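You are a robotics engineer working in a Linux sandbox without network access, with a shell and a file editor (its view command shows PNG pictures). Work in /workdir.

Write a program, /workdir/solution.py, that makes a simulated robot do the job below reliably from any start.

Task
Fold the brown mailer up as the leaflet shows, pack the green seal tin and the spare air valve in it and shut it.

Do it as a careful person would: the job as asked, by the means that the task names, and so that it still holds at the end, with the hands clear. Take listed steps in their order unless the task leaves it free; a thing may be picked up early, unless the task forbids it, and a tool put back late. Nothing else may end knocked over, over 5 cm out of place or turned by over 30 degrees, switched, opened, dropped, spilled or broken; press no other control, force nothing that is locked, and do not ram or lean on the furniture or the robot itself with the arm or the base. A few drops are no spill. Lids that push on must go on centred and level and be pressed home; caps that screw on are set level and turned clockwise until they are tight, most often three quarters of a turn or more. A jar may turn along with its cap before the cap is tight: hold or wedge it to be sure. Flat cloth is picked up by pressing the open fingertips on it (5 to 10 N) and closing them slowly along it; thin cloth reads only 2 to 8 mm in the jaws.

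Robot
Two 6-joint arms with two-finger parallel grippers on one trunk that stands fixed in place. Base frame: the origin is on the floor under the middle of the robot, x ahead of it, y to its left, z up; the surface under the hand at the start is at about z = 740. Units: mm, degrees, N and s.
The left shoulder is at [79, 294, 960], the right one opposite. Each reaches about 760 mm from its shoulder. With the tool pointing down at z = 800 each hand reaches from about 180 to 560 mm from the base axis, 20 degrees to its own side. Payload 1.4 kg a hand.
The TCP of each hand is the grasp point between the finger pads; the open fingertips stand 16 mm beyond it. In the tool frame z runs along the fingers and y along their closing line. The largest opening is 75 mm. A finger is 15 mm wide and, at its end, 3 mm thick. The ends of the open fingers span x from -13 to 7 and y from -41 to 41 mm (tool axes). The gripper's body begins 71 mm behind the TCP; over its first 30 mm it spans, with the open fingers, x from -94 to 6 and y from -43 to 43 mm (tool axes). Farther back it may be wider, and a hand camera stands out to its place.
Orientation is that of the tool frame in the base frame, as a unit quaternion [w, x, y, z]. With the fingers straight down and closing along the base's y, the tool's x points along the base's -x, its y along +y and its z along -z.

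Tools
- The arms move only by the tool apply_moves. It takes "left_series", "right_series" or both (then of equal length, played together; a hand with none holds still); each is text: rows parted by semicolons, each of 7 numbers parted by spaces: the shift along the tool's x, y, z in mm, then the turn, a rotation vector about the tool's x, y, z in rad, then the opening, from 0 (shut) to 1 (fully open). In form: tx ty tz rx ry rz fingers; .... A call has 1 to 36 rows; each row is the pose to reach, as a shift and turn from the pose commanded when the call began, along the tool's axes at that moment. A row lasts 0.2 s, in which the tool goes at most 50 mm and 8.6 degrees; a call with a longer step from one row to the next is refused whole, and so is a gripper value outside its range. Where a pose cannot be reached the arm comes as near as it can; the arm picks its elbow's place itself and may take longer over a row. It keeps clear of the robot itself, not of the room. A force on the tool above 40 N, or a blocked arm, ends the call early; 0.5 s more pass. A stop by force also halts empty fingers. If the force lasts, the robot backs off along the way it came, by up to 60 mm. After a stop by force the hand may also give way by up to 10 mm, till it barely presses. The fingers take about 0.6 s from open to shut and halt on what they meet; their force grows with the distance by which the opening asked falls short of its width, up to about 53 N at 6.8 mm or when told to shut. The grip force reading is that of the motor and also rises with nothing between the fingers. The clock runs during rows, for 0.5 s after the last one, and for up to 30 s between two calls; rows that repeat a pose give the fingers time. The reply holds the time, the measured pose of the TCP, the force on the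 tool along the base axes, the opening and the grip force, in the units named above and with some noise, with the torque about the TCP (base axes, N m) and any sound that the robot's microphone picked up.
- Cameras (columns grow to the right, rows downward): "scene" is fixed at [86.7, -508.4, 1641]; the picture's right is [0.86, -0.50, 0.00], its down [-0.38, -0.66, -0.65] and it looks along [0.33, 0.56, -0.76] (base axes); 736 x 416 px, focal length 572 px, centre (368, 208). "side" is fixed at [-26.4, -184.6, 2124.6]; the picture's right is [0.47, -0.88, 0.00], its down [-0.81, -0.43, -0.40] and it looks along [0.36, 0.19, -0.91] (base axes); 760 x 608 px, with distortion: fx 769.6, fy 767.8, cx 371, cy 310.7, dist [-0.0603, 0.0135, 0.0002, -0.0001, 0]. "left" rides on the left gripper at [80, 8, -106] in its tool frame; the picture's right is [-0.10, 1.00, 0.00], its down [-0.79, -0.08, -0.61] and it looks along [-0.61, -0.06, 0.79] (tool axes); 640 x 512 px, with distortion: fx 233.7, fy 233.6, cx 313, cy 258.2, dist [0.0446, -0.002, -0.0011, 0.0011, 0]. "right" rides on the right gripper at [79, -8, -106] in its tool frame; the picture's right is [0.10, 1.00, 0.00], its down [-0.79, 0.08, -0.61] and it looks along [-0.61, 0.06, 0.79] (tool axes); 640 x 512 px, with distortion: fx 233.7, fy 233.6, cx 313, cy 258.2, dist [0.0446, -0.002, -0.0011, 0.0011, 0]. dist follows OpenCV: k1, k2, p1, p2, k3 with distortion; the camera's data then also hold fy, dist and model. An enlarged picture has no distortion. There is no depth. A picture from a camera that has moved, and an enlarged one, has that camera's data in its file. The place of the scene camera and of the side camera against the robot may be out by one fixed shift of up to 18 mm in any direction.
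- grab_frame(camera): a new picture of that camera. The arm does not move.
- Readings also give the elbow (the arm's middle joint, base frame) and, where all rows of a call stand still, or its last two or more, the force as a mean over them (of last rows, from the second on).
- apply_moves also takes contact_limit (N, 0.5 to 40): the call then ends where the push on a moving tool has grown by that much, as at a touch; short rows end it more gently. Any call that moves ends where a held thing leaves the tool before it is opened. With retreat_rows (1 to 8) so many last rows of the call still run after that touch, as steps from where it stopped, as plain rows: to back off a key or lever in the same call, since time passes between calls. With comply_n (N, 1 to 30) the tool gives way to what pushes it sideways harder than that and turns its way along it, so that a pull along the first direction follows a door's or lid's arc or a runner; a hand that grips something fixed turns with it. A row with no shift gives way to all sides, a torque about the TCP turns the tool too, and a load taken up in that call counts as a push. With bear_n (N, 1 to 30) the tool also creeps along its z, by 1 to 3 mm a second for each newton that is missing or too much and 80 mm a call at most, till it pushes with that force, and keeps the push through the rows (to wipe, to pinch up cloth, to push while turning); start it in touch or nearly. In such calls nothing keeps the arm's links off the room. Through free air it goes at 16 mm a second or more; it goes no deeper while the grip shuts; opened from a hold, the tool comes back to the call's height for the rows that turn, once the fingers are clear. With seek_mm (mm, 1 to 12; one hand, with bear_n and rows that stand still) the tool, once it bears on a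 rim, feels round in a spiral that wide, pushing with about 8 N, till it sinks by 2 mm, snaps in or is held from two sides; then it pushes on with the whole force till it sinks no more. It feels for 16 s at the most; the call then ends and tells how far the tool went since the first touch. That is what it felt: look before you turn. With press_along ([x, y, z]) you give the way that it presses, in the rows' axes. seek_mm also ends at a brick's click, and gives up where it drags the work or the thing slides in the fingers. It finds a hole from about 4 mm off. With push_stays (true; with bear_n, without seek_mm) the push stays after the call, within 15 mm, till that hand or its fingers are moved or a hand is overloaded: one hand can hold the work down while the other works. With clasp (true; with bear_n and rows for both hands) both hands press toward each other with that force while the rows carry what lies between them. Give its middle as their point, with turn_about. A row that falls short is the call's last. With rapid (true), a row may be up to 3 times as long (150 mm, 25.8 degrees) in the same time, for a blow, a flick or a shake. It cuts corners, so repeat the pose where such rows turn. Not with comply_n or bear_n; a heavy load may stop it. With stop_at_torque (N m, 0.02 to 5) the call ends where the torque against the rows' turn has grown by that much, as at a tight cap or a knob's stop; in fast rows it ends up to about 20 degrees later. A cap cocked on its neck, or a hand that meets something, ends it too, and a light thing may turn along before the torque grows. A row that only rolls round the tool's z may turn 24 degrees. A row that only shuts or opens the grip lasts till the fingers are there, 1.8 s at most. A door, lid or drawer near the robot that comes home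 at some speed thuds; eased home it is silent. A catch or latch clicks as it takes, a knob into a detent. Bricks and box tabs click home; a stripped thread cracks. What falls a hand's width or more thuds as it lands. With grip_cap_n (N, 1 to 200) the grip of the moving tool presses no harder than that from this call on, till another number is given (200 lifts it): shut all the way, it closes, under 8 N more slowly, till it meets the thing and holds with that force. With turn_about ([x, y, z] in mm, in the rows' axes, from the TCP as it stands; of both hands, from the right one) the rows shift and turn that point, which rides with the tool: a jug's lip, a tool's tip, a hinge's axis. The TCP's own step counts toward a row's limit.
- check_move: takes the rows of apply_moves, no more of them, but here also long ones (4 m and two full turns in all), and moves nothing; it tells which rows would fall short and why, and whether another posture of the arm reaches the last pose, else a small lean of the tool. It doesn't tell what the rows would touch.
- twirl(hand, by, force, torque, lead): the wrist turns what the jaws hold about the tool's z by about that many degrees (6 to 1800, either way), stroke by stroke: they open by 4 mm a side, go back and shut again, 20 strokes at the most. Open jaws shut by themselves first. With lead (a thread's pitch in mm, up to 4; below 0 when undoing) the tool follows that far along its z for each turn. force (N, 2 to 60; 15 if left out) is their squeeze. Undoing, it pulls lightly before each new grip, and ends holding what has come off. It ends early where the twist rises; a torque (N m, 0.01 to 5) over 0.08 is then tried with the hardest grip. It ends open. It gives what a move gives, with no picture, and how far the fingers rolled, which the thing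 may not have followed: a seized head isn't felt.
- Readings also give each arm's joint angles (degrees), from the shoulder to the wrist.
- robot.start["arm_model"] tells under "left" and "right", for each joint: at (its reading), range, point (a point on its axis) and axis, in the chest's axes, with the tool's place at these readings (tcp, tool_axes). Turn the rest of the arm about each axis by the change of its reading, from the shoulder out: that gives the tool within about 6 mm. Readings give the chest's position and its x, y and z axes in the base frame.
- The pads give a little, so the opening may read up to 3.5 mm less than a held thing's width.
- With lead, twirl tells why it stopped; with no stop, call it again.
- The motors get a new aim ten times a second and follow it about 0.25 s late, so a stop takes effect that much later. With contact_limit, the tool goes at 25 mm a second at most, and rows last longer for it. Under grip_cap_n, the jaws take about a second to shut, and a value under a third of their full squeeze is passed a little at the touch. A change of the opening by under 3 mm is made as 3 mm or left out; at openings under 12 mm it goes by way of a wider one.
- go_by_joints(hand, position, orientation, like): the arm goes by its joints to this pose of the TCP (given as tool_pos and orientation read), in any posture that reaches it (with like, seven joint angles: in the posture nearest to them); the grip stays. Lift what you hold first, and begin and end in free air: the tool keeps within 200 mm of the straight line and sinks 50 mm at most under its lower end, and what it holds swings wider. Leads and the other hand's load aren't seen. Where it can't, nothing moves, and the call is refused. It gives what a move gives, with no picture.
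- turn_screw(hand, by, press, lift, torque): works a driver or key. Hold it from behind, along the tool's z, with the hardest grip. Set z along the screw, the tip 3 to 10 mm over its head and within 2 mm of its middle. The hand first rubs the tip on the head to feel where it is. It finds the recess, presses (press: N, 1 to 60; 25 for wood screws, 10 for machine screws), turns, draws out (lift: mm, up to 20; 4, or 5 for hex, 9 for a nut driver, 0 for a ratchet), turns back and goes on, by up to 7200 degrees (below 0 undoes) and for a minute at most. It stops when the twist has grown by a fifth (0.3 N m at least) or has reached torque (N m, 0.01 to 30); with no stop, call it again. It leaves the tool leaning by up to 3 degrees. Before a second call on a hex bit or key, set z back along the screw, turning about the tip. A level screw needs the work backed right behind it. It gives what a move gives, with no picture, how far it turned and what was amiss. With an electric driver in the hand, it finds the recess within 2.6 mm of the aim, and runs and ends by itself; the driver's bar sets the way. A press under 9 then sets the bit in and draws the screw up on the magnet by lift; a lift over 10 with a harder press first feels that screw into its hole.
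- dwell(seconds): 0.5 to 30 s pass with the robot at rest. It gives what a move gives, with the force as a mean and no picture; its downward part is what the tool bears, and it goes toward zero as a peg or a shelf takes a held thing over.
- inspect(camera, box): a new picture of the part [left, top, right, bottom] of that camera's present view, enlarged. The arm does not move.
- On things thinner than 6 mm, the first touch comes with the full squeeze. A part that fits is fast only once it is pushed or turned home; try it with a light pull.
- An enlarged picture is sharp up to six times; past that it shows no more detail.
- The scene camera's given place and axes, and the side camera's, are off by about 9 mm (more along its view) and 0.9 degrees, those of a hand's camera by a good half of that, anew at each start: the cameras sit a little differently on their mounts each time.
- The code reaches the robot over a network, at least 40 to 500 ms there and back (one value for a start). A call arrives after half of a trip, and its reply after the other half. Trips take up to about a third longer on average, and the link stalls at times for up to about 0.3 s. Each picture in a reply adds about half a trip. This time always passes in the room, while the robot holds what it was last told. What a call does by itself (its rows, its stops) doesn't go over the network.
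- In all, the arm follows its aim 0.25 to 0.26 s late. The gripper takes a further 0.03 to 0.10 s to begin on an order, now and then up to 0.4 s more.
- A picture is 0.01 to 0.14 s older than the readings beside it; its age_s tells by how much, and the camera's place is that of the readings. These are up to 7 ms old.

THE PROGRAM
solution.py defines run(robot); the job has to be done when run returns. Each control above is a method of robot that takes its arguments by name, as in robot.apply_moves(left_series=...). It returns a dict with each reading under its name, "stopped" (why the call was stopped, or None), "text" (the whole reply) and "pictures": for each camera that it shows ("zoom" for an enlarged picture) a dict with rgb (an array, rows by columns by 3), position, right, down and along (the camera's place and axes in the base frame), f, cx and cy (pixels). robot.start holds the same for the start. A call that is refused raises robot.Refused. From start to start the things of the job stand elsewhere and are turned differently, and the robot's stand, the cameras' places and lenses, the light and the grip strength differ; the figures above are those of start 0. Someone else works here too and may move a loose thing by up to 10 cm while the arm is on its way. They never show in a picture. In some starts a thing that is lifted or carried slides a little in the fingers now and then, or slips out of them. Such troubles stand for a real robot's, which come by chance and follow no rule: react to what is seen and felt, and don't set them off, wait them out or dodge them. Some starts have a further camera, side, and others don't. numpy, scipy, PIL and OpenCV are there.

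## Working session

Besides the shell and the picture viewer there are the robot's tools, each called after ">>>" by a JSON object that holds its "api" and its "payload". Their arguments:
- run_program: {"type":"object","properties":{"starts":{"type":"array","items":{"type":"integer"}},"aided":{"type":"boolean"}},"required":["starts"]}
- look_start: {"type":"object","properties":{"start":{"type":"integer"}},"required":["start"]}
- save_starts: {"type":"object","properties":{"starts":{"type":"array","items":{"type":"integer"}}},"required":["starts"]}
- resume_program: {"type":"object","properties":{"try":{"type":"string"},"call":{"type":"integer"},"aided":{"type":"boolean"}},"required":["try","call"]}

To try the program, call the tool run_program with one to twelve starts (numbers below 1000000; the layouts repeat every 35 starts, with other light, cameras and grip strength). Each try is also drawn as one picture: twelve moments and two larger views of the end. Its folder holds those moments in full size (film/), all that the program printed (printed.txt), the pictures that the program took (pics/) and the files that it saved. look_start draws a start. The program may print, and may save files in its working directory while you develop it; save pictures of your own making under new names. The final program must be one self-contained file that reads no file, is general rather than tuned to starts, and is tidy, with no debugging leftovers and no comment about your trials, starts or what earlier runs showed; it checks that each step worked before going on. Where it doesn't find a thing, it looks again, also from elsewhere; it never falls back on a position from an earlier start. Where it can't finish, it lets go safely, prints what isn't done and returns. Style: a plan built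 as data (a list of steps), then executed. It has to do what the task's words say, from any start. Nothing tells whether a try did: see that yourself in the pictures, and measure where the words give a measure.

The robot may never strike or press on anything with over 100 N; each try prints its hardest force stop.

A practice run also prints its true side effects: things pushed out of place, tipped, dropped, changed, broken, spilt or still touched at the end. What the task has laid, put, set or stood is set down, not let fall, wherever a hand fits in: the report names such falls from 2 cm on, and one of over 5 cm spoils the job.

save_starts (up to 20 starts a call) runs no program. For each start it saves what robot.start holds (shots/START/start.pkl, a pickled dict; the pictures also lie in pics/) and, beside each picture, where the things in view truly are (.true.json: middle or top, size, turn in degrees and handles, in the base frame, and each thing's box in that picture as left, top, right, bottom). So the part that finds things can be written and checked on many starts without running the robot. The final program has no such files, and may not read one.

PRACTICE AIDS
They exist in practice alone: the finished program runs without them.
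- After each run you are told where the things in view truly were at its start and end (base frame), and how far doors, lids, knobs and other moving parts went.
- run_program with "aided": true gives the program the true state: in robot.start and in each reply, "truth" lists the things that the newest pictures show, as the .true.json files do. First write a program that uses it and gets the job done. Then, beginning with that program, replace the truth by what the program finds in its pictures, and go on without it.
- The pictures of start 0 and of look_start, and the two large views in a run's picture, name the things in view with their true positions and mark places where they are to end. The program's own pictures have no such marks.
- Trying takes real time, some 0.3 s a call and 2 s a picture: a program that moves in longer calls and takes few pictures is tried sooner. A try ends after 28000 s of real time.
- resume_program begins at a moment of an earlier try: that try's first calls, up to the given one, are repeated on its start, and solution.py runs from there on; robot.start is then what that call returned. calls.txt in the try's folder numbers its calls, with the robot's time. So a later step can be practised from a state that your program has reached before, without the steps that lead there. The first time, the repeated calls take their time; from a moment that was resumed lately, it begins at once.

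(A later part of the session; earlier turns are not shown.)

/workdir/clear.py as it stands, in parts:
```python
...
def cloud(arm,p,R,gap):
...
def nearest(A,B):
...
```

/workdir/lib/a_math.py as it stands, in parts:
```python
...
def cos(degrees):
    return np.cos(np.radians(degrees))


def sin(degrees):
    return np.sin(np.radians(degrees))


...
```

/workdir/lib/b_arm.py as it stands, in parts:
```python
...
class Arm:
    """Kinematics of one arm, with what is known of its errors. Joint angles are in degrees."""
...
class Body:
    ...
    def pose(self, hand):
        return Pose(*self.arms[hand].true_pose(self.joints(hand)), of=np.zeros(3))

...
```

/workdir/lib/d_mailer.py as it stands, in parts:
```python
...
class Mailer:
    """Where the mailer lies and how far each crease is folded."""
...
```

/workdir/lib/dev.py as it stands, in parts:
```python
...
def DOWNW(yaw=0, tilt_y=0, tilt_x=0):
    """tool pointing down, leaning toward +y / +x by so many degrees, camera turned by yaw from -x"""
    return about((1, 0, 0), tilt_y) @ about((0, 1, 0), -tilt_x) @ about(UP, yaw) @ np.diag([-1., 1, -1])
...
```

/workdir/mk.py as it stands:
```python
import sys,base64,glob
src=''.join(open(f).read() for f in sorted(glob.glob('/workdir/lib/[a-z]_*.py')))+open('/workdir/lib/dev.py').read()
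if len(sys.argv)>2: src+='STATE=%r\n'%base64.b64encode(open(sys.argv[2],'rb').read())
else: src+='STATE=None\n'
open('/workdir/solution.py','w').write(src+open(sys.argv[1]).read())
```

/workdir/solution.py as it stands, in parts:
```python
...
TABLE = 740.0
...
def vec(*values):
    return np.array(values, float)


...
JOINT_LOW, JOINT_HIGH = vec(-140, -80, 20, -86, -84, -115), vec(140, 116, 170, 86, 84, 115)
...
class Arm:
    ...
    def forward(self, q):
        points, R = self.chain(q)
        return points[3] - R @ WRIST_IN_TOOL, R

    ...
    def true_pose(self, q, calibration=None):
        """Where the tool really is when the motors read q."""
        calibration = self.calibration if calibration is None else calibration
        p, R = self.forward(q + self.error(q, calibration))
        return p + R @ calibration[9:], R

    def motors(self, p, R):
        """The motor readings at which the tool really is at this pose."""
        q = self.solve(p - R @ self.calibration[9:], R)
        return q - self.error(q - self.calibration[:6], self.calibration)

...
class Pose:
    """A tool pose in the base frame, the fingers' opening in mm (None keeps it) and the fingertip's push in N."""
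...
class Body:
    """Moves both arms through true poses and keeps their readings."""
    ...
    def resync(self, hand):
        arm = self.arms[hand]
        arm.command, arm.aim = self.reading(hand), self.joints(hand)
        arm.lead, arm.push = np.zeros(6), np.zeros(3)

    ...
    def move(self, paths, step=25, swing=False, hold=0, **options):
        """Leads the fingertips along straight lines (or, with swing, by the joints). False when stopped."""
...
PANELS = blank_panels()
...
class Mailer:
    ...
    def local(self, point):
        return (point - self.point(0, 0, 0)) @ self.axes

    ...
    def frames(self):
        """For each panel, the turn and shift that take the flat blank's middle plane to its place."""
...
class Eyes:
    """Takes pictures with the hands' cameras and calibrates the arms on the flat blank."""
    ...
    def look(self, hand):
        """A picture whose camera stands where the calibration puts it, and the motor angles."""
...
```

```bash
cd /workdir && cat > v/guard2.py <<'EOF'
import pickle,re,sys,collections
sys.path.insert(0,'/workdir')
for f in 'a_math b_arm d_mailer'.split(): exec(open(f'/workdir/lib/{f}.py').read())
from clear import *
np.set_printoptions(precision=0,suppress=True,linewidth=200)
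L,Rr=Arm('left'),Arm('right'); res=collections.defaultdict(list); free=[]
D=pickle.load(open(f'/workdir/runs/026_start5/guard.pkl','rb'))
print(D[0][0][0],D[0][3][-1][0],D[0][-1]); print(D[1][-1])
for lp,lg,g,RP,t in D[::2]:
        m=re.search(r'row (\d+): the arm would meet the other',t); A=cloud(L,*lp,lg)
        n=int(m.group(1))-1 if m else 99
        for i in range(2,36):
            d=nearest(A,cloud(Rr,*RP[i],75*g))
            if d[0]<4: break
        else: continue
        res[tuple(sorted(d[1:]))].append((n-i)*8)
for k,v in sorted(res.items(),key=lambda kv:-len(kv[1])): print(k,len(v),sorted(v))
m=Mailer(429,-55,-80)
H=m.pose((5,38,3),(sin(25),0,-cos(25)),(-1,-.5,0)); P=m.pose((30,-47,40),(-sin(20),0,-cos(20)),(1,0,0))
print(nearest(cloud(L,H.p,H.R,0),cloud(Rr,P.p,P.R,0)))
EOF
python3 v/guard2.py
```

```text
[406.   4. 872.] [403.  32. 818.] right hand would fall short: row 26, 27, 28, 29, 30, 31, 32, 33, 34, 35, 36 (row 26: the arm would meet the other arm; short by 8.0 mm and 0.0 degrees; no clear posture reaches the last pose from here)
right hand would fall short: row 24, 25, 26, 27, 28, 29, 30, 31, 32, 33, 34, 35, 36 (row 24: the arm would meet the other arm; short by 6.0 mm and 0.0 degrees; no clear posture reaches the last pose from here)
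('carriage', 'finger') 25 [-32, -8, 32, 32, 40, 56, 56, 56, 64, 64, 72, 528, 528, 536, 536, 544, 544, 544, 544, 552, 552, 576, 576, 576, 584]
('finger', 'finger') 22 [520, 528, 528, 528, 528, 528, 528, 536, 536, 536, 536, 552, 552, 552, 560, 568, 576, 584, 584, 584, 592, 592]
('body', 'carriage') 19 [32, 48, 64, 64, 72, 72, 72, 80, 80, 80, 80, 512, 536, 544, 560, 568, 576, 576, 600]
('body', 'finger') 13 [-8, 32, 40, 56, 64, 72, 80, 520, 520, 528, 544, 552, 576]
('carriage', 'carriage') 11 [24, 48, 56, 72, 112, 120, 536, 576, 592, 592, 616]
('body', 'camera') 8 [48, 72, 88, 520, 536, 576, 600, 632]
('camera', 'carriage') 5 [48, 552, 584, 616, 648]
('carriage', 'motor') 3 [0, 24, 32]
('body', 'j5') 2 [8, 16]
('body', 'body') 1 [24]
(np.float64(14.285746258944192), 'j4', 'j5')
```

```bash
cd /workdir && cat > dry.py <<'EOF'
# development: plays solution.py kinematically and reports tight clearances.  usage: dry.py [x y yaw]
import sys,pickle,inspect
from clear import *
G={'__name__':'sol'}; exec(compile(open('/workdir/solution.py').read(),'solution.py','exec'),G); globals().update({k:v for k,v in G.items() if k[0]!='_'})
place=[float(v) for v in sys.argv[1:4]] or [410,-30,-90]
class Fake:
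    start=pickle.load(open('/workdir/shots/5/start.pkl','rb')); Refused=Exception
class FakeSpy:
    truth={}; calls=0; fresh=set(); clock=0
    def angles(s,*a): return ''
    def where(s): return ''
    def __getattr__(s,n): return lambda **k: BODY.reply
def setreply(b,h):
    arm=b.arms[h]; p,R=arm.forward(arm.aim); x,y,z,w=Rotation.from_matrix(R).as_quat()
    b.reply[h+'_tool_pos']=p; b.reply[h+'_orientation']=[w,x,y,z]; b.reply[h+'_finger_gap']=75*arm.opening; b.reply['stopped']=None
def flatcloud(arm,q,opening):
    c=cloud(arm,*arm.true_pose(q),5*round(15*opening)); return np.concatenate(list(c.values())),np.concatenate([[k]*len(v) for k,v in c.items()])
def panel_gap(P,skip=()):
    best=(1e9,None,None)
    for name,(R,p) in M.frames().items():
        if name is None or name in skip: continue
        L=(P-p)@R; o=np.array(PANELS[name][3],np.float32); lo,hi=o.min(0),o.max(0)
        d=np.linalg.norm(np.c_[np.maximum(0,np.maximum(lo-L[:,:2],L[:,:2]-hi)),np.maximum(0,abs(L[:,2])-1.5)],axis=1); i=d.argmin()
        if d[i]<best[0]: best=(d[i],name,i)
    return best
def play(self,sent,options):
    n=len(next(iter(sent.values()))); worst={}
    def note(k,v,lim,txt):
        if v<lim and v<worst.get(k,(1e9,))[0]: worst[k]=(v,txt)
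    still={h:flatcloud(a,a.aim,a.opening) for h,a in self.arms.items() if h not in sent}
    for i in sorted(set(range(n-1,-1,-2))):
        C=dict(still)
        for h,row in sent.items():
            _,op,q,lead,push=row[i]; C[h]=P,K=flatcloud(self.arms[h],q,op)
            sl=np.minimum(q-JOINT_LOW,JOINT_HIGH-q); note(h[0]+'J',sl.min(),3,f'J{sl.argmin()+1} row {i}/{n}')
            m=K!='finger'; j=P[m,2].argmin(); note(h[0]+'table',P[m,2][j]-TABLE,12,K[m][j]); note(h[0]+'tipz',P[~m,2].min()-TABLE,-3,'')
            low=(P[:,2]<930)&(K!='fore')
            if low.any(): note(h[0]+'trunk',P[low,0].min()-150,15,'')
            if i==n-1:
                d,name,j=panel_gap(P[m]); note(h[0]+'panel',d,6,f'{K[m][j]}-{name}')
        d,j=cKDTree(C['left'][0]).query(C['right'][0],distance_upper_bound=60); k=d.argmin()
        if d[k]<60: note('hands',d[k],25,f"{C['left'][1][j[k]]}-{C['right'][1][k]} row {i}/{n}")
    for h,row in sent.items():
        arm=self.arms[h]; arm.command,arm.opening,arm.aim,arm.lead,arm.push=row[-1]; setreply(self,h)
    ROWS[0]+=n+3
    if worst:
        fr=[f for f in inspect.stack() if f.filename=='solution.py' and f.function not in ('move','settle')]
        print('  DRY',fr[0].function,fr[0].lineno,'; '.join(f'{k} {v:.0f} {t}' for k,(v,t) in worst.items()))
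    return True
ROWS=[0]
Body.play=play; Body.rows=G['_rows']; Eyes.look=lambda s,h:None
def jump(self,h,pose):
    arm=self.arms[h]; arm.aim=arm.motors(pose.p,pose.R); setreply(self,h); self.resync(h)
Body.jump=jump
def begin(robot):
    global BODY,M
    BODY=b=Body(robot); b.reply=dict(b.reply); b.robot=FakeSpy(); M=Mailer(*place)
    for h,s in (('left',1),('right',-1)): b.arms[h].opening=0; b.jump(h,Pose(vec(320,s*330,880),DOWNW(),0))
    return b.robot,b,Eyes(b),M
G['begin']=begin; G['checkpoint']=lambda *a,**k:None; G['print']=lambda *a,**k:None; G['DRY']=True
G['run'](Fake()); print('dry time',ROWS[0]*0.2)
EOF
echo "DRY = False" >> lib/dev.py
cat > src/x2.py <<'EOF'
def run(robot):
    spy, body, eyes, m = begin(robot)
    def st(tag):
        eyes.look('right'); print(tag, m.local(body.pose('right').tip), spy.angles('front','right front ear','left front ear','right outer'), spy.where())
    hold=lambda z,f=0,n=0: m.pose((-25,25,z),(sin(30),0,-cos(30)),(0,-1,0),0,push=(0,-n,-f))
    tip=lambda y,z,n=0,f=0: m.pose((30,y,z),(-sin(30),sin(7),-cos(30)),(1,0,0),0,of=vec(7,0,16),push=(0,n,-f))
    body.move({'right':tip(-121,60),'left':hold(60)},step=40,swing=True)
    body.move({'right':[tip(-121,12),tip(-121,1,0,3)],'left':[hold(12),hold(4,8)]},step=10)
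    body.move({'left':hold(4,18)},step=3)
    print('touch',m.local(body.pose('right').tip),m.local(body.pose('left').tip),body.reply['right_wrist_force'],body.reply['left_wrist_force'])
    body.move({'right':[tip(-115.5,1,5,1),tip(-115.5,1,10,0)],'left':[hold(4,18,3),hold(4,18,6)]},step=3); print('pre',m.local(body.pose('right').tip),m.local(body.pose('left').tip))
    arc=lambda a,n: tip(-51.5-61.3*cos(a)-2.7,1+61.3*sin(a),n,-2*cos(a))
    body.move({'right':arc(4,10)},step=1.5)
    body.move({'right':[arc(15,9),arc(30,6),arc(45,4),arc(55,2.5)],'left':[hold(4,18,n) for n in (6,4,2,0)]},step=6); st('55')
    sw=lambda a,r=42: tip(-51.5-r*cos(a)-5*sin(a),r*sin(a)-2*cos(a),2*sin(a),-2*cos(a))
    body.move({'right':[sw(70),sw(90)]},step=8); st('90')
    for a in (135,160,180,190):
        body.move({'right':[sw(k) for k in np.linspace(90,min(a,180),5)]+([tip(-9,5,0,12)] if a>180 else [])},step=10); st(f'a{a}')
        body.move({'right':[sw(k,46) for k in np.linspace(min(a,180),70,5)]+[tip(-105,40)]},step=15); st('   rel')
EOF
python3 mk.py src/x2.py && time python3 dry.py 429 -55 -80
```

```text
  DRY run 653 hands 21 body-carriage row 12/13
  DRY run 653 hands 11 body-carriage row 12/13
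  DRY run 654 hands 16 body-carriage row 1/12
  DRY run 653 hands 11 body-carriage row 12/15
  DRY run 654 hands 10 body-carriage row 0/13
dry time 37.0
real	0m0.935s
user	0m0.948s
sys	0m0.107s
```

```bash
cd /workdir && sed -i 's/m.pose((30,y,z),(-sin(30),sin(7),-cos(30))/m.pose((42,y,z),(-sin(34),sin(7),-cos(34))/; s/m.pose((-25,25,z),(sin(30),0,-cos(30))/m.pose((-25,25,z),(sin(33),0,-cos(33))/' src/x2.py && python3 mk.py src/x2.py && python3 dry.py 429 -55 -80
```

```text
dry time 37.0
```

>>> {"api": "run_program", "payload": {"starts": [5,3,2], "aided": true}}

```text
start 5: the program ran to its end; ended at 95 s after 57 calls; force stops 0; side effects: parcel is still touched; picture: runs/027_start5/film.png
truly, at the start (base frame, mm): brown mailer middle [429.0, -55.0, 741.0], turned -80.0 degrees; green seal tin middle [387.0, 261.0, 748.0], turned 145.0 degrees; brown mailer inside top [433.0, -54.0, 743.0], turned -80.0 degrees; spare air valve middle [538.0, -284.0, 749.0], turned 16.0 degrees; brown mailer left front ear middle [330.0, 41.0, 741.0], turned to -0.0 degrees (shut 90.0, open 0.0); brown mailer left wall top middle [401.0, 100.0, 741.0], turned to -0.0 degrees (shut 90.0, open 0.0); brown mailer left outer wall middle [407.0, 67.0, 741.0], turned to -0.0 degrees (shut 90.0, open 0.0); brown mailer left inner wall middle [395.0, 133.0, 741.0], turned to -0.0 degrees (shut 90.0, open 0.0); brown mailer front wall middle [348.0, -69.0, 741.0], turned to 0.0 degrees (shut 90.0, open 0.0); brown mailer left back ear middle [488.0, 70.0, 741.0], turned to 0.0 degrees (shut 90.0, open 0.0); brown mailer back wall middle [510.0, -41.0, 741.0], turned to -0.0 degrees (shut 90.0, open 0.0); brown mailer right front ear middle [369.0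, -180.0, 741.0], turned to -0.0 degrees (shut 90.0, open 0.0); brown mailer right outer wall middle [451.0, -177.0, 741.0], turned to -0.0 degrees (shut 90.0, open 0.0); brown mailer left lid wing middle [570.0, 76.0, 741.0], turned to 0.0 degrees (shut 90.0, open 0.0); brown mailer right inner wall middle [463.0, -243.0, 741.0], turned to -0.0 degrees (shut 90.0, open 0.0); brown mailer right wall top middle [457.0, -210.0, 741.0], turned to -0.0 degrees (shut 90.0, open 0.0)
truly, at the end (base frame, mm): brown mailer middle [429.0, -56.0, 741.0], turned -80.0 degrees; green seal tin middle [387.0, 261.0, 748.0], turned 145.0 degrees; brown mailer inside top [433.0, -55.0, 743.0], turned -80.0 degrees; spare air valve middle [538.0, -284.0, 749.0], turned 16.0 degrees; brown mailer back wall middle [510.0, -41.0, 741.0], turned to 0.0 degrees (shut 90.0, open 0.0); brown mailer front wall middle [348.0, -70.0, 742.0], turned to 0.0 degrees (shut 90.0, open 0.0); brown mailer right front ear middle [369.0, -181.0, 742.0], turned to 0.0 degrees (shut 90.0, open 0.0); brown mailer left outer wall middle [407.0, 66.0, 741.0], turned to 0.0 degrees (shut 90.0, open 0.0); brown mailer left back ear middle [488.0, 69.0, 741.0], turned to 0.0 degrees (shut 90.0, open 0.0); brown mailer left wall top middle [401.0, 100.0, 742.0], turned to -0.0 degrees (shut 90.0, open 0.0); brown mailer left front ear middle [330.0, 41.0, 742.0], turned to 0.0 degrees (shut 90.0, open 0.0); brown mailer right outer wall middle [451.0, -178.0, 742.0], turned to 0.0 degrees (shut 90.0, open 0.0); brown mailer lid middle [589.0, -27.0, 742.0], turned to -0.0 degrees (shut 90.0, open 0.0); brown mailer left inner wall middle [395.0, 132.0, 742.0], turned to -0.0 degrees (shut 90.0, open 0.0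); brown mailer left lid wing middle [570.0, 75.0, 741.0], turned to 0.0 degrees (shut 90.0, open 0.0); brown mailer right back ear middle [528.0, -152.0, 742.0], turned to 0.0 degrees (shut 90.0, open 0.0)
truly, parts that move: brown mailer left front ear turns from 90 (shut) to 0 (open) degrees: -0 at the start, -0 to -0 on the way, 0 at the end; brown mailer left wall top turns from 90 (shut) to 0 (open) degrees: -0 at the start, -0 to -0 on the way, -0 at the end; brown mailer left outer wall turns from 90 (shut) to 0 (open) degrees: -0 at the start, -0 to -0 on the way, 0 at the end; brown mailer left inner wall turns from 90 (shut) to 0 (open) degrees: -0 at the start, -0 to -0 on the way, -0 at the end; brown mailer front wall turns from 90 (shut) to 0 (open) degrees: 0 at the start, 0 to 0 on the way, 0 at the end; brown mailer left back ear turns from 90 (shut) to 0 (open) degrees: 0 at the start, 0 to 0 on the way, 0 at the end; brown mailer back wall turns from 90 (shut) to 0 (open) degrees: -0 at the start, -0 to -0 on the way, 0 at the end; brown mailer right front ear turns from 90 (shut) to 0 (open) degrees: -0 at the start, -0 to -0 on the way, 0 at the end
miss [1.2 1.3 0.9 1.2 0.8 1.1] mailer [427.8 -51.9 -79.8] [429.0, -55.0, 741.0] -80.0
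CHECKPOINT cal call 32
touch [  37.2 -129.5    3. ] [-30.2  15.4  -3.6] [-2.8, -5.0, 20.3] [-1.0, 6.3, 26.4]
pre [ 29.8 -76.7  21.7] [-31.8   9.6  -7.8]
55 [ 33.3 -75.8  60.4] front=0 RFE=-0 LFE=0 RO=0 [429.0, -55.0, 741.0] -80.0
90 [ 34.  -47.8  50.1] front=0 RFE=-0 LFE=0 RO=0 [429.0, -55.0, 741.0] -80.0
a135 [ 35.7 -22.7  34.5] front=0 RFE=-0 LFE=0 RO=0 [429.0, -55.0, 741.0] -80.0
   rel [  35.  -107.6   43.3] front=0 RFE=-0 LFE=0 RO=0 [429.0, -55.0, 741.0] -80.0
a160 [ 35.5 -13.9  19.8] front=0 RFE=-0 LFE=0 RO=0 [429.0, -55.0, 741.0] -80.0
   rel [  38.4 -106.8   43.9] front=0 RFE=-0 LFE=0 RO=0 [429.0, -55.0, 741.0] -80.0
a180 [ 34.2 -14.    6.2] front=0 RFE=0 LFE=0 RO=0 [429.0, -56.0, 741.0] -80.0
   rel [  37.1 -108.3   41.9] front=0 RFE=0 LFE=0 RO=0 [429.0, -56.0, 741.0] -80.0
a190 [ 36.  -15.7   5.2] front=0 RFE=0 LFE=0 RO=0 [429.0, -56.0, 741.0] -80.0
   rel [  38.  -108.6   43. ] front=0 RFE=0 LFE=0 RO=0 [429.0, -56.0, 741.0] -80.0

start 3: the program ran to its end; ended at 93 s after 57 calls; force stops 0; side effects: parcel is still touched; picture: runs/027_start3/film.png
truly, at the start (base frame, mm): brown mailer middle [447.0, -25.0, 741.0], turned -82.0 degrees; green seal tin middle [506.0, 349.0, 748.0], turned 11.0 degrees; brown mailer inside top [451.0, -25.0, 743.0], turned -82.0 degrees; spare air valve middle [421.0, -317.0, 749.0], turned 23.0 degrees; brown mailer front wall middle [366.0, -36.0, 741.0], turned to 0.0 degrees (shut 90.0, open 0.0); brown mailer right front ear middle [383.0, -148.0, 741.0], turned to -0.0 degrees (shut 90.0, open 0.0); brown mailer left front ear middle [352.0, 75.0, 741.0], turned to -0.0 degrees (shut 90.0, open 0.0); brown mailer right outer wall middle [465.0, -148.0, 741.0], turned to -0.0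 degrees (shut 90.0, open 0.0); brown mailer right wall top middle [469.0, -181.0, 741.0], turned to -0.0 degrees (shut 90.0, open 0.0); brown mailer right inner wall middle [474.0, -214.0, 741.0], turned to -0.0 degrees (shut 90.0, open 0.0); brown mailer left outer wall middle [430.0, 98.0, 741.0], turned to -0.0 degrees (shut 90.0, open 0.0); brown mailer back wall middle [529.0, -14.0, 741.0], turned to -0.0 degrees (shut 90.0, open 0.0); brown mailer right back ear middle [543.0, -125.0, 741.0], turned to 0.0 degrees (shut 90.0, open 0.0); brown mailer left wall top middle [425.0, 131.0, 741.0], turned to -0.0 degrees (shut 90.0, open 0.0); brown mailer left inner wall middle [421.0, 164.0, 741.0], turned to -0.0 degrees (shut 90.0, open 0.0); brown mailer left back ear middle [511.0, 98.0, 741.0], turned to 0.0 degrees (shut 90.0, open 0.0)
truly, at the end (base frame, mm): brown mailer middle [447.0, -26.0, 741.0], turned -82.0 degrees; green seal tin middle [506.0, 349.0, 748.0], turned 11.0 degrees; brown mailer inside top [451.0, -25.0, 743.0], turned -82.0 degrees; spare air valve middle [421.0, -317.0, 749.0], turned 23.0 degrees; brown mailer back wall middle [529.0, -14.0, 742.0], turned to 0.0 degrees (shut 90.0, open 0.0); brown mailer front wall middle [366.0, -37.0, 742.0], turned to 0.0 degrees (shut 90.0, open 0.0); brown mailer left outer wall middle [430.0, 97.0, 741.0], turned to 0.0 degrees (shut 90.0, open 0.0); brown mailer right front ear middle [383.0, -148.0, 742.0], turned to 0.0 degrees (shut 90.0, open 0.0); brown mailer left back ear middle [511.0, 97.0, 742.0], turned to 0.0 degrees (shut 90.0, open 0.0); brown mailer left wall top middle [425.0, 130.0, 742.0], turned to -0.0 degrees (shut 90.0, open 0.0); brown mailer left front ear middle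 [352.0, 74.0, 742.0], turned to 0.0 degrees (shut 90.0, open 0.0); brown mailer right outer wall middle [465.0, -149.0, 742.0], turned to 0.0 degrees (shut 90.0, open 0.0); brown mailer lid middle [608.0, -3.0, 742.0], turned to -0.0 degrees (shut 90.0, open 0.0); brown mailer left inner wall middle [421.0, 163.0, 742.0], turned to -0.0 degrees (shut 90.0, open 0.0); brown mailer left lid wing middle [594.0, 100.0, 742.0], turned to -0.0 degrees (shut 90.0, open 0.0); brown mailer right back ear middle [543.0, -126.0, 742.0], turned to 0.0 degrees (shut 90.0, open 0.0)
truly, parts that move: brown mailer front wall turns from 90 (shut) to 0 (open) degrees: 0 at the start, 0 to 0 on the way, 0 at the end; brown mailer right front ear turns from 90 (shut) to 0 (open) degrees: -0 at the start, -0 to -0 on the way, 0 at the end; brown mailer left front ear turns from 90 (shut) to 0 (open) degrees: -0 at the start, -0 to -0 on the way, 0 at the end; brown mailer right outer wall turns from 90 (shut) to 0 (open) degrees: -0 at the start, -0 to -0 on the way, 0 at the end; brown mailer right wall top turns from 90 (shut) to 0 (open) degrees: -0 at the start, -0 to -0 on the way, -0 at the end; brown mailer right inner wall turns from 90 (shut) to 0 (open) degrees: -0 at the start, -0 to -0 on the way, -0 at the end; brown mailer left outer wall turns from 90 (shut) to 0 (open) degrees: -0 at the start, -0 to -0 on the way, 0 at the end; brown mailer back wall turns from 90 (shut) to 0 (open) degrees: -0 at the start, -0 to -0 on the way, 0 at the end
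miss [1.  1.2 0.7 1.4 0.8 1. ] mailer [439.8 -35.  -83.2] [447.0, -25.0, 741.0] -82.0
CHECKPOINT cal call 32
touch [  37.8 -129.7    2.5] [-29.4  15.4  -2.9] [-5.2, -5.6, 14.7] [-1.9, 8.4, 27.3]
pre [ 29.7 -79.4  20. ] [-30.2  10.4  -5.9]
55 [ 31.7 -76.2  61.7] front=0 RFE=-0 LFE=0 RO=0 [447.0, -25.0, 741.0] -82.0
90 [ 33.6 -47.8  49.9] front=0 RFE=-0 LFE=0 RO=0 [447.0, -25.0, 741.0] -82.0
a135 [ 35.2 -22.   35.7] front=0 RFE=-0 LFE=0 RO=0 [447.0, -25.0, 741.0] -82.0
   rel [  38.5 -105.8   43.9] front=0 RFE=-0 LFE=0 RO=0 [447.0, -25.0, 741.0] -82.0
a160 [ 36.1 -11.7  19.3] front=0 RFE=-0 LFE=0 RO=0 [447.0, -26.0, 741.0] -82.0
   rel [  37.  -106.8   43.4] front=0 RFE=-0 LFE=0 RO=0 [447.0, -26.0, 741.0] -82.0
a180 [ 36.  -13.2   5.1] front=0 RFE=0 LFE=0 RO=0 [447.0, -26.0, 741.0] -82.0
   rel [  37.1 -106.4   43.6] front=0 RFE=0 LFE=0 RO=0 [447.0, -26.0, 741.0] -82.0
a190 [ 37.5 -15.1   3.9] front=0 RFE=0 LFE=0 RO=0 [447.0, -26.0, 741.0] -82.0
   rel [  36.4 -106.8   42.7] front=0 RFE=0 LFE=0 RO=0 [447.0, -26.0, 741.0] -82.0

start 2: the program ran to its end; ended at 94 s after 57 calls; force stops 0; side effects: parcel is still touched; picture: runs/027_start2/film.png
truly, at the start (base frame, mm): brown mailer middle [374.0, 7.0, 741.0], turned -99.0 degrees; green seal tin middle [331.0, 299.0, 748.0], turned -179.0 degrees; brown mailer inside top [378.0, 6.0, 743.0], turned -99.0 degrees; spare air valve middle [314.0, -303.0, 749.0], turned 92.0 degrees; brown mailer left front ear middle [313.0, 131.0, 741.0], turned to -0.0 degrees (shut 90.0, open 0.0); brown mailer left outer wall middle [394.0, 129.0, 741.0], turned to -0.0 degrees (shut 90.0, open 0.0); brown mailer left wall top middle [400.0, 162.0, 741.0], turned to -0.0 degrees (shut 90.0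, open 0.0); brown mailer left inner wall middle [405.0, 195.0, 741.0], turned to -0.0 degrees (shut 90.0, open 0.0); brown mailer front wall middle [293.0, 20.0, 741.0], turned to 0.0 degrees (shut 90.0, open 0.0); brown mailer right front ear middle [276.0, -91.0, 741.0], turned to -0.0 degrees (shut 90.0, open 0.0); brown mailer left back ear middle [472.0, 104.0, 741.0], turned to 0.0 degrees (shut 90.0, open 0.0); brown mailer right outer wall middle [354.0, -116.0, 741.0], turned to -0.0 degrees (shut 90.0, open 0.0); brown mailer right wall top middle [348.0, -149.0, 741.0], turned to -0.0 degrees (shut 90.0, open 0.0); brown mailer right inner wall middle [343.0, -182.0, 741.0], turned to -0.0 degrees (shut 90.0, open 0.0); brown mailer back wall middle [455.0, -7.0, 741.0], turned to -0.0 degrees (shut 90.0, open 0.0); brown mailer right back ear middle [435.0, -118.0, 741.0], turned to 0.0 degrees (shut 90.0, open 0.0)
truly, at the end (base frame, mm): brown mailer middle [374.0, 6.0, 741.0], turned -99.0 degrees; green seal tin middle [331.0, 299.0, 748.0], turned -179.0 degrees; brown mailer inside top [378.0, 5.0, 743.0], turned -99.0 degrees; spare air valve middle [314.0, -303.0, 749.0], turned 92.0 degrees; brown mailer back wall middle [455.0, -7.0, 742.0], turned to 0.0 degrees (shut 90.0, open 0.0); brown mailer front wall middle [293.0, 19.0, 742.0], turned to 0.0 degrees (shut 90.0, open 0.0); brown mailer right front ear middle [276.0, -92.0, 742.0], turned to 0.0 degrees (shut 90.0, open 0.0); brown mailer left outer wall middle [394.0, 128.0, 741.0], turned to 0.0 degrees (shut 90.0, open 0.0); brown mailer left back ear middle [472.0, 104.0, 742.0], turned to 0.0 degrees (shut 90.0, open 0.0); brown mailer left wall top middle [399.0, 162.0, 742.0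], turned to -0.0 degrees (shut 90.0, open 0.0); brown mailer left front ear middle [313.0, 130.0, 742.0], turned to 0.0 degrees (shut 90.0, open 0.0); brown mailer right outer wall middle [354.0, -116.0, 741.0], turned to 0.0 degrees (shut 90.0, open 0.0); brown mailer lid middle [534.0, -20.0, 742.0], turned to -0.0 degrees (shut 90.0, open 0.0); brown mailer left inner wall middle [405.0, 194.0, 742.0], turned to -0.0 degrees (shut 90.0, open 0.0); brown mailer left lid wing middle [551.0, 83.0, 742.0], turned to -0.0 degrees (shut 90.0, open 0.0); brown mailer right back ear middle [435.0, -118.0, 742.0], turned to 0.0 degrees (shut 90.0, open 0.0)
truly, parts that move: brown mailer left front ear turns from 90 (shut) to 0 (open) degrees: -0 at the start, -0 to -0 on the way, 0 at the end; brown mailer left outer wall turns from 90 (shut) to 0 (open) degrees: -0 at the start, -0 to -0 on the way, 0 at the end; brown mailer left wall top turns from 90 (shut) to 0 (open) degrees: -0 at the start, -0 to -0 on the way, -0 at the end; brown mailer left inner wall turns from 90 (shut) to 0 (open) degrees: -0 at the start, -0 to -0 on the way, -0 at the end; brown mailer front wall turns from 90 (shut) to 0 (open) degrees: 0 at the start, 0 to 0 on the way, 0 at the end; brown mailer right front ear turns from 90 (shut) to 0 (open) degrees: -0 at the start, -0 to -0 on the way, 0 at the end; brown mailer left back ear turns from 90 (shut) to 0 (open) degrees: 0 at the start, 0 to 0 on the way, 0 at the end; brown mailer right outer wall turns from 90 (shut) to 0 (open) degrees: -0 at the start, -0 to -0 on the way, 0 at the end
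miss [0.9 1.2 0.8 1.5 0.7 1. ] mailer [368.2   9.5 -98.3] [374.0, 7.0, 741.0] -99.0
CHECKPOINT cal call 32
touch [  44.  -126.5    2.2] [-25.5  16.8  -1.1] [-8.2, -12.2, 29.9] [1.7, 5.6, 26.2]
pre [  43.3 -122.1    3.6] [-25.6  12.2  -2.6]
55 [ 28.4 -79.7  62.5] front=0 RFE=-0 LFE=0 RO=0 [374.0, 6.0, 741.0] -99.0
90 [ 32.3 -50.3  48.7] front=0 RFE=-0 LFE=0 RO=0 [374.0, 6.0, 741.0] -99.0
a135 [ 34.5 -21.   35.9] front=0 RFE=-0 LFE=0 RO=0 [374.0, 6.0, 741.0] -99.0
   rel [  37.8 -105.5   43.1] front=0 RFE=-0 LFE=0 RO=0 [374.0, 6.0, 741.0] -99.0
a160 [ 37.3 -14.2  18.8] front=-0 RFE=-0 LFE=0 RO=0 [374.0, 6.0, 741.0] -99.0
   rel [  36.9 -105.6   43.8] front=-0 RFE=-0 LFE=0 RO=0 [374.0, 6.0, 741.0] -99.0
a180 [ 38.9 -13.6   5. ] front=0 RFE=0 LFE=0 RO=0 [374.0, 6.0, 741.0] -99.0
   rel [  36.9 -105.2   44.5] front=0 RFE=0 LFE=0 RO=0 [374.0, 6.0, 741.0] -99.0
a190 [ 40.4 -14.3   4.3] front=0 RFE=0 LFE=0 RO=0 [374.0, 6.0, 741.0] -99.0
   rel [  36.6 -105.    43.3] front=0 RFE=0 LFE=0 RO=0 [374.0, 6.0, 741.0] -99.0
```

```bash
cd /workdir && cat > src/x2.py <<'EOF'
def run(robot):
    spy, body, eyes, m = begin(robot)
    def st(tag):
        eyes.look('right'); print(tag, m.local(body.pose('right').tip), spy.angles('front','right front ear','left front ear'), spy.where())
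    hold=lambda z,f=0,n=0: m.pose((-20,30,z),(sin(30),0,-cos(30)),(0,-1,0),0,push=(0,-n,-f))
    tip=lambda y,z,n=0,f=0,t=0,u=0,x=35: m.pose((x,y,z),(-sin(t),sin(u),-cos(t)),(1,0,0),0,push=(0,n,-f))
    body.move({'right':tip(-121,60),'left':hold(60)},step=40,swing=True)
    body.move({'right':[tip(-121,10),tip(-121,-3)],'left':[hold(12),hold(2,4)]},step=6)
    body.move({'left':hold(2,16)},step=3)
    z=m.local(body.pose('right').tip)[2]
    print('touch',m.local(body.pose('right').tip),m.local(body.pose('left').tip),body.reply['right_wrist_force'],body.reply['left_wrist_force'])
    body.move({'right':[tip(-115.5,z-2,4,1),tip(-115.5,z-1,9,1,0,8)],'left':[hold(2,16,2),hold(2,16,5)]},step=3); print('pre',m.local(body.pose('right').tip),m.local(body.pose('left').tip))
    arc=lambda a,n,t=0: tip(-51.5-61.3*cos(a)-2.7,z+61.3*sin(a),n,-2*cos(a),t,8)
    body.move({'right':arc(5,9)},step=1.2); st('5')
    body.move({'right':[arc(15,8),arc(30,6,5),arc(45,4,10),arc(55,2.5,15)],'left':[hold(2,16,n) for n in (5,3,2,0)]},step=6); st('55')
    sw=lambda a,r=42: tip(-51.5-r*cos(a)-5*sin(a),r*sin(a)-2*cos(a)+4,2*sin(a),-2*cos(a),np.interp(a,[55,120],[15,33]),8,48)
    body.move({'right':[sw(70),sw(90)]},step=8); st('90')
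    for a in (135,160,180,190):
        body.move({'right':[sw(k) for k in np.linspace(90,min(a,180),5)]+([tip(-9,8,0,12,33,8,48)] if a>180 else [])},step=10); st(f'a{a}')
        body.move({'right':[sw(k,46) for k in np.linspace(min(a,180),70,5)]+[tip(-105,40,0,0,20,8,48)]},step=15); st('   rel')
EOF
python3 mk.py src/x2.py runs/027_start5/ck_cal.pkl && python3 dry.py 429 -55 -80
```

```text
  DRY run 642 hands 17 camera-body row 15/16
  DRY run 643 hands 17 camera-body row 1/12
  DRY run 644 hands 20 camera-body row 0/3
  DRY run 647 rtipz -5 ; hands 19 camera-body row 1/4
  DRY run 649 hands 22 camera-body row 5/6
  DRY run 650 hands 18 camera-body row 3/10
dry time 38.400000000000006
```

>>> {"api": "resume_program", "payload": {"try": "027_start5", "call": 32, "aided": true}}

```text
start 5: the program ran to its end; ended at 96 s after 26 calls; force stops 0; side effects: parcel is still touched; picture: runs/028_start5/film.png
truly, at the start (base frame, mm): brown mailer middle [429.0, -55.0, 741.0], turned -80.0 degrees; green seal tin middle [387.0, 261.0, 748.0], turned 145.0 degrees; brown mailer inside top [433.0, -54.0, 743.0], turned -80.0 degrees; spare air valve middle [538.0, -284.0, 749.0], turned 16.0 degrees; brown mailer left front ear middle [330.0, 41.0, 741.0], turned to -0.0 degrees (shut 90.0, open 0.0); brown mailer left wall top middle [401.0, 100.0, 741.0], turned to -0.0 degrees (shut 90.0, open 0.0); brown mailer left outer wall middle [407.0, 67.0, 741.0], turned to -0.0 degrees (shut 90.0, open 0.0); brown mailer left inner wall middle [395.0, 133.0, 741.0], turned to -0.0 degrees (shut 90.0, open 0.0); brown mailer front wall middle [348.0, -69.0, 741.0], turned to 0.0 degrees (shut 90.0, open 0.0); brown mailer left back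 ear middle [488.0, 70.0, 741.0], turned to 0.0 degrees (shut 90.0, open 0.0); brown mailer back wall middle [510.0, -41.0, 741.0], turned to -0.0 degrees (shut 90.0, open 0.0); brown mailer right front ear middle [369.0, -180.0, 741.0], turned to -0.0 degrees (shut 90.0, open 0.0); brown mailer right outer wall middle [451.0, -177.0, 741.0], turned to -0.0 degrees (shut 90.0, open 0.0); brown mailer left lid wing middle [570.0, 76.0, 741.0], turned to 0.0 degrees (shut 90.0, open 0.0); brown mailer right inner wall middle [463.0, -243.0, 741.0], turned to -0.0 degrees (shut 90.0, open 0.0); brown mailer right wall top middle [457.0, -210.0, 741.0], turned to -0.0 degrees (shut 90.0, open 0.0)
truly, at the end (base frame, mm): brown mailer middle [429.0, -57.0, 741.0], turned -80.0 degrees; green seal tin middle [387.0, 261.0, 748.0], turned 145.0 degrees; brown mailer inside top [433.0, -56.0, 743.0], turned -80.0 degrees; spare air valve middle [538.0, -284.0, 749.0], turned 16.0 degrees; brown mailer back wall middle [510.0, -42.0, 742.0], turned to 0.0 degrees (shut 90.0, open 0.0); brown mailer front wall middle [349.0, -71.0, 742.0], turned to 0.0 degrees (shut 90.0, open 0.0); brown mailer right front ear middle [370.0, -182.0, 742.0], turned to 0.0 degrees (shut 90.0, open 0.0); brown mailer left outer wall middle [407.0, 65.0, 742.0], turned to 0.0 degrees (shut 90.0, open 0.0); brown mailer left back ear middle [489.0, 68.0, 742.0], turned to 0.0 degrees (shut 90.0, open 0.0); brown mailer left wall top middle [401.0, 99.0, 742.0], turned to -0.0 degrees (shut 90.0, open 0.0); brown mailer left front ear middle [330.0, 40.0, 742.0], turned to 0.0 degrees (shut 90.0, open 0.0); brown mailer right outer wall middle [452.0, -179.0, 742.0], turned to 0.0 degrees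 (shut 90.0, open 0.0); brown mailer lid middle [589.0, -28.0, 742.0], turned to -0.0 degrees (shut 90.0, open 0.0); brown mailer right back ear middle [529.0, -153.0, 742.0], turned to 0.0 degrees (shut 90.0, open 0.0); brown mailer left lid wing middle [571.0, 75.0, 742.0], turned to 0.0 degrees (shut 90.0, open 0.0); brown mailer right wall top middle [458.0, -212.0, 742.0], turned to -0.0 degrees (shut 90.0, open 0.0)
truly, parts that move: brown mailer left front ear turns from 90 (shut) to 0 (open) degrees: -0 at the start, -0 to -0 on the way, 0 at the end; brown mailer left wall top turns from 90 (shut) to 0 (open) degrees: -0 at the start, -0 to -0 on the way, -0 at the end; brown mailer left outer wall turns from 90 (shut) to 0 (open) degrees: -0 at the start, -0 to -0 on the way, 0 at the end; brown mailer left inner wall turns from 90 (shut) to 0 (open) degrees: -0 at the start, -0 to -0 on the way, -0 at the end; brown mailer front wall turns from 90 (shut) to 0 (open) degrees: 0 at the start, 0 to 7.3 on the way, 0 at the end; brown mailer left back ear turns from 90 (shut) to 0 (open) degrees: 0 at the start, 0 to 0 on the way, 0 at the end; brown mailer back wall turns from 90 (shut) to 0 (open) degrees: -0 at the start, -0 to -0 on the way, 0 at the end; brown mailer right front ear turns from 90 (shut) to 0 (open) degrees: -0 at the start, -0 to -0 on the way, 0 at the end
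touch [  34.8 -123.7   -0.5] [-22.7  22.9  -3. ] [-2.5, -1.4, 14.6] [-2.3, 5.9, 26.4]
pre [  34.3 -110.7    3.2] [-24.3  18.2  -5.5]
5 [  34.4 -109.2   10.4] front=7 RFE=0 LFE=0 [429.0, -56.0, 741.0] -80.0
55 [ 33.1 -76.5  53. ] front=0 RFE=0 LFE=0 [429.0, -56.0, 741.0] -80.0
90 [ 48.3 -46.3  50. ] front=0 RFE=0 LFE=0 [429.0, -56.0, 741.0] -80.0
a135 [ 49.  -21.4  34.5] front=0 RFE=0 LFE=0 [429.0, -56.0, 741.0] -80.0
   rel [  46.9 -107.8   38.5] front=0 RFE=0 LFE=0 [429.0, -56.0, 741.0] -80.0
a160 [ 48.8 -13.3  19.2] front=0 RFE=0 LFE=0 [429.0, -56.0, 741.0] -80.0
   rel [  51.5 -106.7   39.9] front=0 RFE=0 LFE=0 [429.0, -56.0, 741.0] -80.0
a180 [ 47.1 -12.4   6. ] front=0 RFE=0 LFE=0 [429.0, -56.0, 741.0] -80.0
   rel [  49.4 -108.9   37.8] front=0 RFE=0 LFE=0 [429.0, -56.0, 741.0] -80.0
a190 [ 48.5 -15.1   5.1] front=0 RFE=0 LFE=0 [429.0, -57.0, 741.0] -80.0
   rel [  50.  -108.4   39.7] front=0 RFE=0 LFE=0 [429.0, -57.0, 741.0] -80.0
```

```bash
cd /workdir && cat > src/x2.py <<'EOF'
def run(robot):
    spy, body, eyes, m = begin(robot)
    def st(tag):
        eyes.look('right'); print(tag, m.local(body.pose('right').tip), np.round(body.reply['right_wrist_force']), spy.truth['front']['now'], spy.where())
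    hold=lambda z,f=0,n=0: m.pose((-20,30,z),(sin(35),0,-cos(35)),(-.4,-1,0),0,push=(0,-n,-f))
    tip=lambda y,z,n=0,f=0,t=0,u=0,x=35: m.pose((x,y,z),(-sin(t),sin(u),-cos(t)),(1,0,0),0,push=(0,n,-f))
    body.move({'right':tip(-121,60),'left':hold(60)},step=40,swing=True)
    body.move({'right':[tip(-121,10),tip(-121,-3)],'left':[hold(12),hold(2,4)]},step=6)
    body.move({'left':hold(2,16)},step=3); st('touch')
    z=m.local(body.pose('right').tip)[2]
    body.move({'right':[tip(-115.5,z-3,4,2),tip(-115.5,z-3,9,2)],'left':[hold(2,16,2),hold(2,16,5)]},step=3); st('pre')
    body.robot.inspect(camera='right',box=[240,200,400,330])
    body.move({'right':tip(-115.5,z-1,9,0)},step=1); st('off')
    arc=lambda a,n,t=0: tip(-51.5-61.3*cos(a)-2.7,z+61.3*sin(a),n,0,t,0)
    for a in (0,2,4,6,8,11,15,20,30):
        body.move({'right':arc(a,9 if a<20 else 7)},step=1.2); st(a)
        if a==6: body.robot.inspect(camera='right',box=[240,200,400,330])
EOF
python3 mk.py src/x2.py runs/027_start5/ck_cal.pkl && python3 dry.py 429 -55 -80
```

```text
Traceback (most recent call last):
  File "/workdir/dry.py", line 61, in <module>
    G['run'](Fake()); print('dry time',ROWS[0]*0.2)
    ~~~~~~~~^^^^^^^^
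  File "solution.py", line 644, in run
    body.move({'left':hold(2,16)},step=3); st('touch')
                                           ~~^^^^^^^^^
  File "solution.py", line 639, in st
    eyes.look('right'); print(tag, m.local(body.pose('right').tip), np.round(body.reply['right_wrist_force']), spy.truth['front']['now'], spy.where())
                                                                                                               ~~~~~~~~~^^^^^^^^^
KeyError: 'front'
```

>>> {"api": "resume_program", "payload": {"try": "027_start5", "call": 32, "aided": true}}

```text
start 5: the program ran to its end; ended at 80 s after 28 calls; force stops 0; side effects: parcel is still touched; picture: runs/029_start5/film.png
truly, at the start (base frame, mm): brown mailer middle [429.0, -55.0, 741.0], turned -80.0 degrees; green seal tin middle [387.0, 261.0, 748.0], turned 145.0 degrees; brown mailer inside top [433.0, -54.0, 743.0], turned -80.0 degrees; spare air valve middle [538.0, -284.0, 749.0], turned 16.0 degrees; brown mailer left front ear middle [330.0, 41.0, 741.0], turned to -0.0 degrees (shut 90.0, open 0.0); brown mailer left wall top middle [401.0, 100.0, 741.0], turned to -0.0 degrees (shut 90.0, open 0.0); brown mailer left outer wall middle [407.0, 67.0, 741.0], turned to -0.0 degrees (shut 90.0, open 0.0); brown mailer left inner wall middle [395.0, 133.0, 741.0], turned to -0.0 degrees (shut 90.0, open 0.0); brown mailer front wall middle [348.0, -69.0, 741.0], turned to 0.0 degrees (shut 90.0, open 0.0); brown mailer left back ear middle [488.0, 70.0, 741.0], turned to 0.0 degrees (shut 90.0, open 0.0); brown mailer back wall middle [510.0, -41.0, 741.0], turned to -0.0 degrees (shut 90.0, open 0.0); brown mailer right front ear middle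 [369.0, -180.0, 741.0], turned to -0.0 degrees (shut 90.0, open 0.0); brown mailer right outer wall middle [451.0, -177.0, 741.0], turned to -0.0 degrees (shut 90.0, open 0.0); brown mailer left lid wing middle [570.0, 76.0, 741.0], turned to 0.0 degrees (shut 90.0, open 0.0); brown mailer right inner wall middle [463.0, -243.0, 741.0], turned to -0.0 degrees (shut 90.0, open 0.0); brown mailer right wall top middle [457.0, -210.0, 741.0], turned to -0.0 degrees (shut 90.0, open 0.0)
truly, at the end (base frame, mm): brown mailer middle [429.0, -56.0, 741.0], turned -80.0 degrees; green seal tin middle [387.0, 261.0, 748.0], turned 145.0 degrees; brown mailer inside top [433.0, -55.0, 743.0], turned -80.0 degrees; spare air valve middle [538.0, -284.0, 749.0], turned 16.0 degrees; brown mailer front wall middle [349.0, -71.0, 742.0], turned to 0.0 degrees (shut 90.0, open 0.0); brown mailer back wall middle [510.0, -41.0, 742.0], turned to 0.0 degrees (shut 90.0, open 0.0); brown mailer left outer wall middle [407.0, 66.0, 742.0], turned to 0.0 degrees (shut 90.0, open 0.0); brown mailer left back ear middle [488.0, 69.0, 742.0], turned to 0.0 degrees (shut 90.0, open 0.0); brown mailer right front ear middle [371.0, -181.0, 742.0], turned to 0.0 degrees (shut 90.0, open 0.0); brown mailer left wall top middle [401.0, 99.0, 742.0], turned to -0.0 degrees (shut 90.0, open 0.0); brown mailer left front ear middle [330.0, 40.0, 742.0], turned to 0.0 degrees (shut 90.0, open 0.0); brown mailer right outer wall middle [452.0, -178.0, 742.0], turned to 0.0 degrees (shut 90.0, open 0.0); brown mailer lid middle [589.0, -27.0, 742.0], turned to -0.0 degrees (shut 90.0, open 0.0); brown mailer left lid wing middle [571.0, 76.0, 742.0], turned to 0.0 degrees (shut 90.0, open 0.0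); brown mailer right back ear middle [529.0, -152.0, 742.0], turned to 0.0 degrees (shut 90.0, open 0.0); brown mailer left inner wall middle [395.0, 132.0, 742.0], turned to -0.0 degrees (shut 90.0, open 0.0)
truly, parts that move: brown mailer left front ear turns from 90 (shut) to 0 (open) degrees: -0 at the start, -0 to -0 on the way, 0 at the end; brown mailer left wall top turns from 90 (shut) to 0 (open) degrees: -0 at the start, -0 to -0 on the way, -0 at the end; brown mailer left outer wall turns from 90 (shut) to 0 (open) degrees: -0 at the start, -0 to -0 on the way, 0 at the end; brown mailer left inner wall turns from 90 (shut) to 0 (open) degrees: -0 at the start, -0 to -0 on the way, -0 at the end; brown mailer front wall turns from 90 (shut) to 0 (open) degrees: 0 at the start, 0 to 10.7 on the way, 0 at the end; brown mailer left back ear turns from 90 (shut) to 0 (open) degrees: 0 at the start, 0 to 0 on the way, 0 at the end; brown mailer back wall turns from 90 (shut) to 0 (open) degrees: -0 at the start, -0 to -0 on the way, 0 at the end; brown mailer right front ear turns from 90 (shut) to 0 (open) degrees: -0 at the start, -0 to -0 on the way, 0 at the end
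touch [  34.7 -123.8   -0.5] [-0.  0. 15.] 0.0 [429.0, -56.0, 741.0] -80.0
pre [  33.3 -110.6    1.2] [-8. -3.  2.] 0.0 [429.0, -56.0, 741.0] -80.0
off [  33.1 -110.2    3.7] [-2.  3. -4.] 1.7 [429.0, -56.0, 741.0] -80.0
0 [  33.  -109.9    4. ] [-8. -2. -5.] 2.0 [429.0, -56.0, 741.0] -80.0
2 [  33.4 -109.8    5.7] [-4.  2. -6.] 3.6 [429.0, -56.0, 741.0] -80.0
4 [  33.4 -109.6    7.5] [-5.  0. -5.] 5.1 [429.0, -56.0, 741.0] -80.0
6 [  33.5 -109.3    9.4] [-7. -2. -7.] 7.0 [429.0, -56.0, 741.0] -80.0
8 [  33.6 -109.1   11. ] [-8. -2. -7.] 8.4 [429.0, -56.0, 741.0] -80.0
11 [  33.7 -108.6   13.6] [-7. -2. -7.] 10.7 [430.0, -56.0, 741.0] -80.0
15 [ 22.9 -79.3  23.1] [ 0.  0. -3.] 0.0 [430.0, -56.0, 741.0] -80.0
20 [ 24.9 -82.1  26.8] [-0.  0. -4.] 0.0 [430.0, -56.0, 741.0] -80.0
30 [ 25.5 -79.2  35.7] [ 0.  0. -4.] 0.0 [429.0, -56.0, 741.0] -80.0
```

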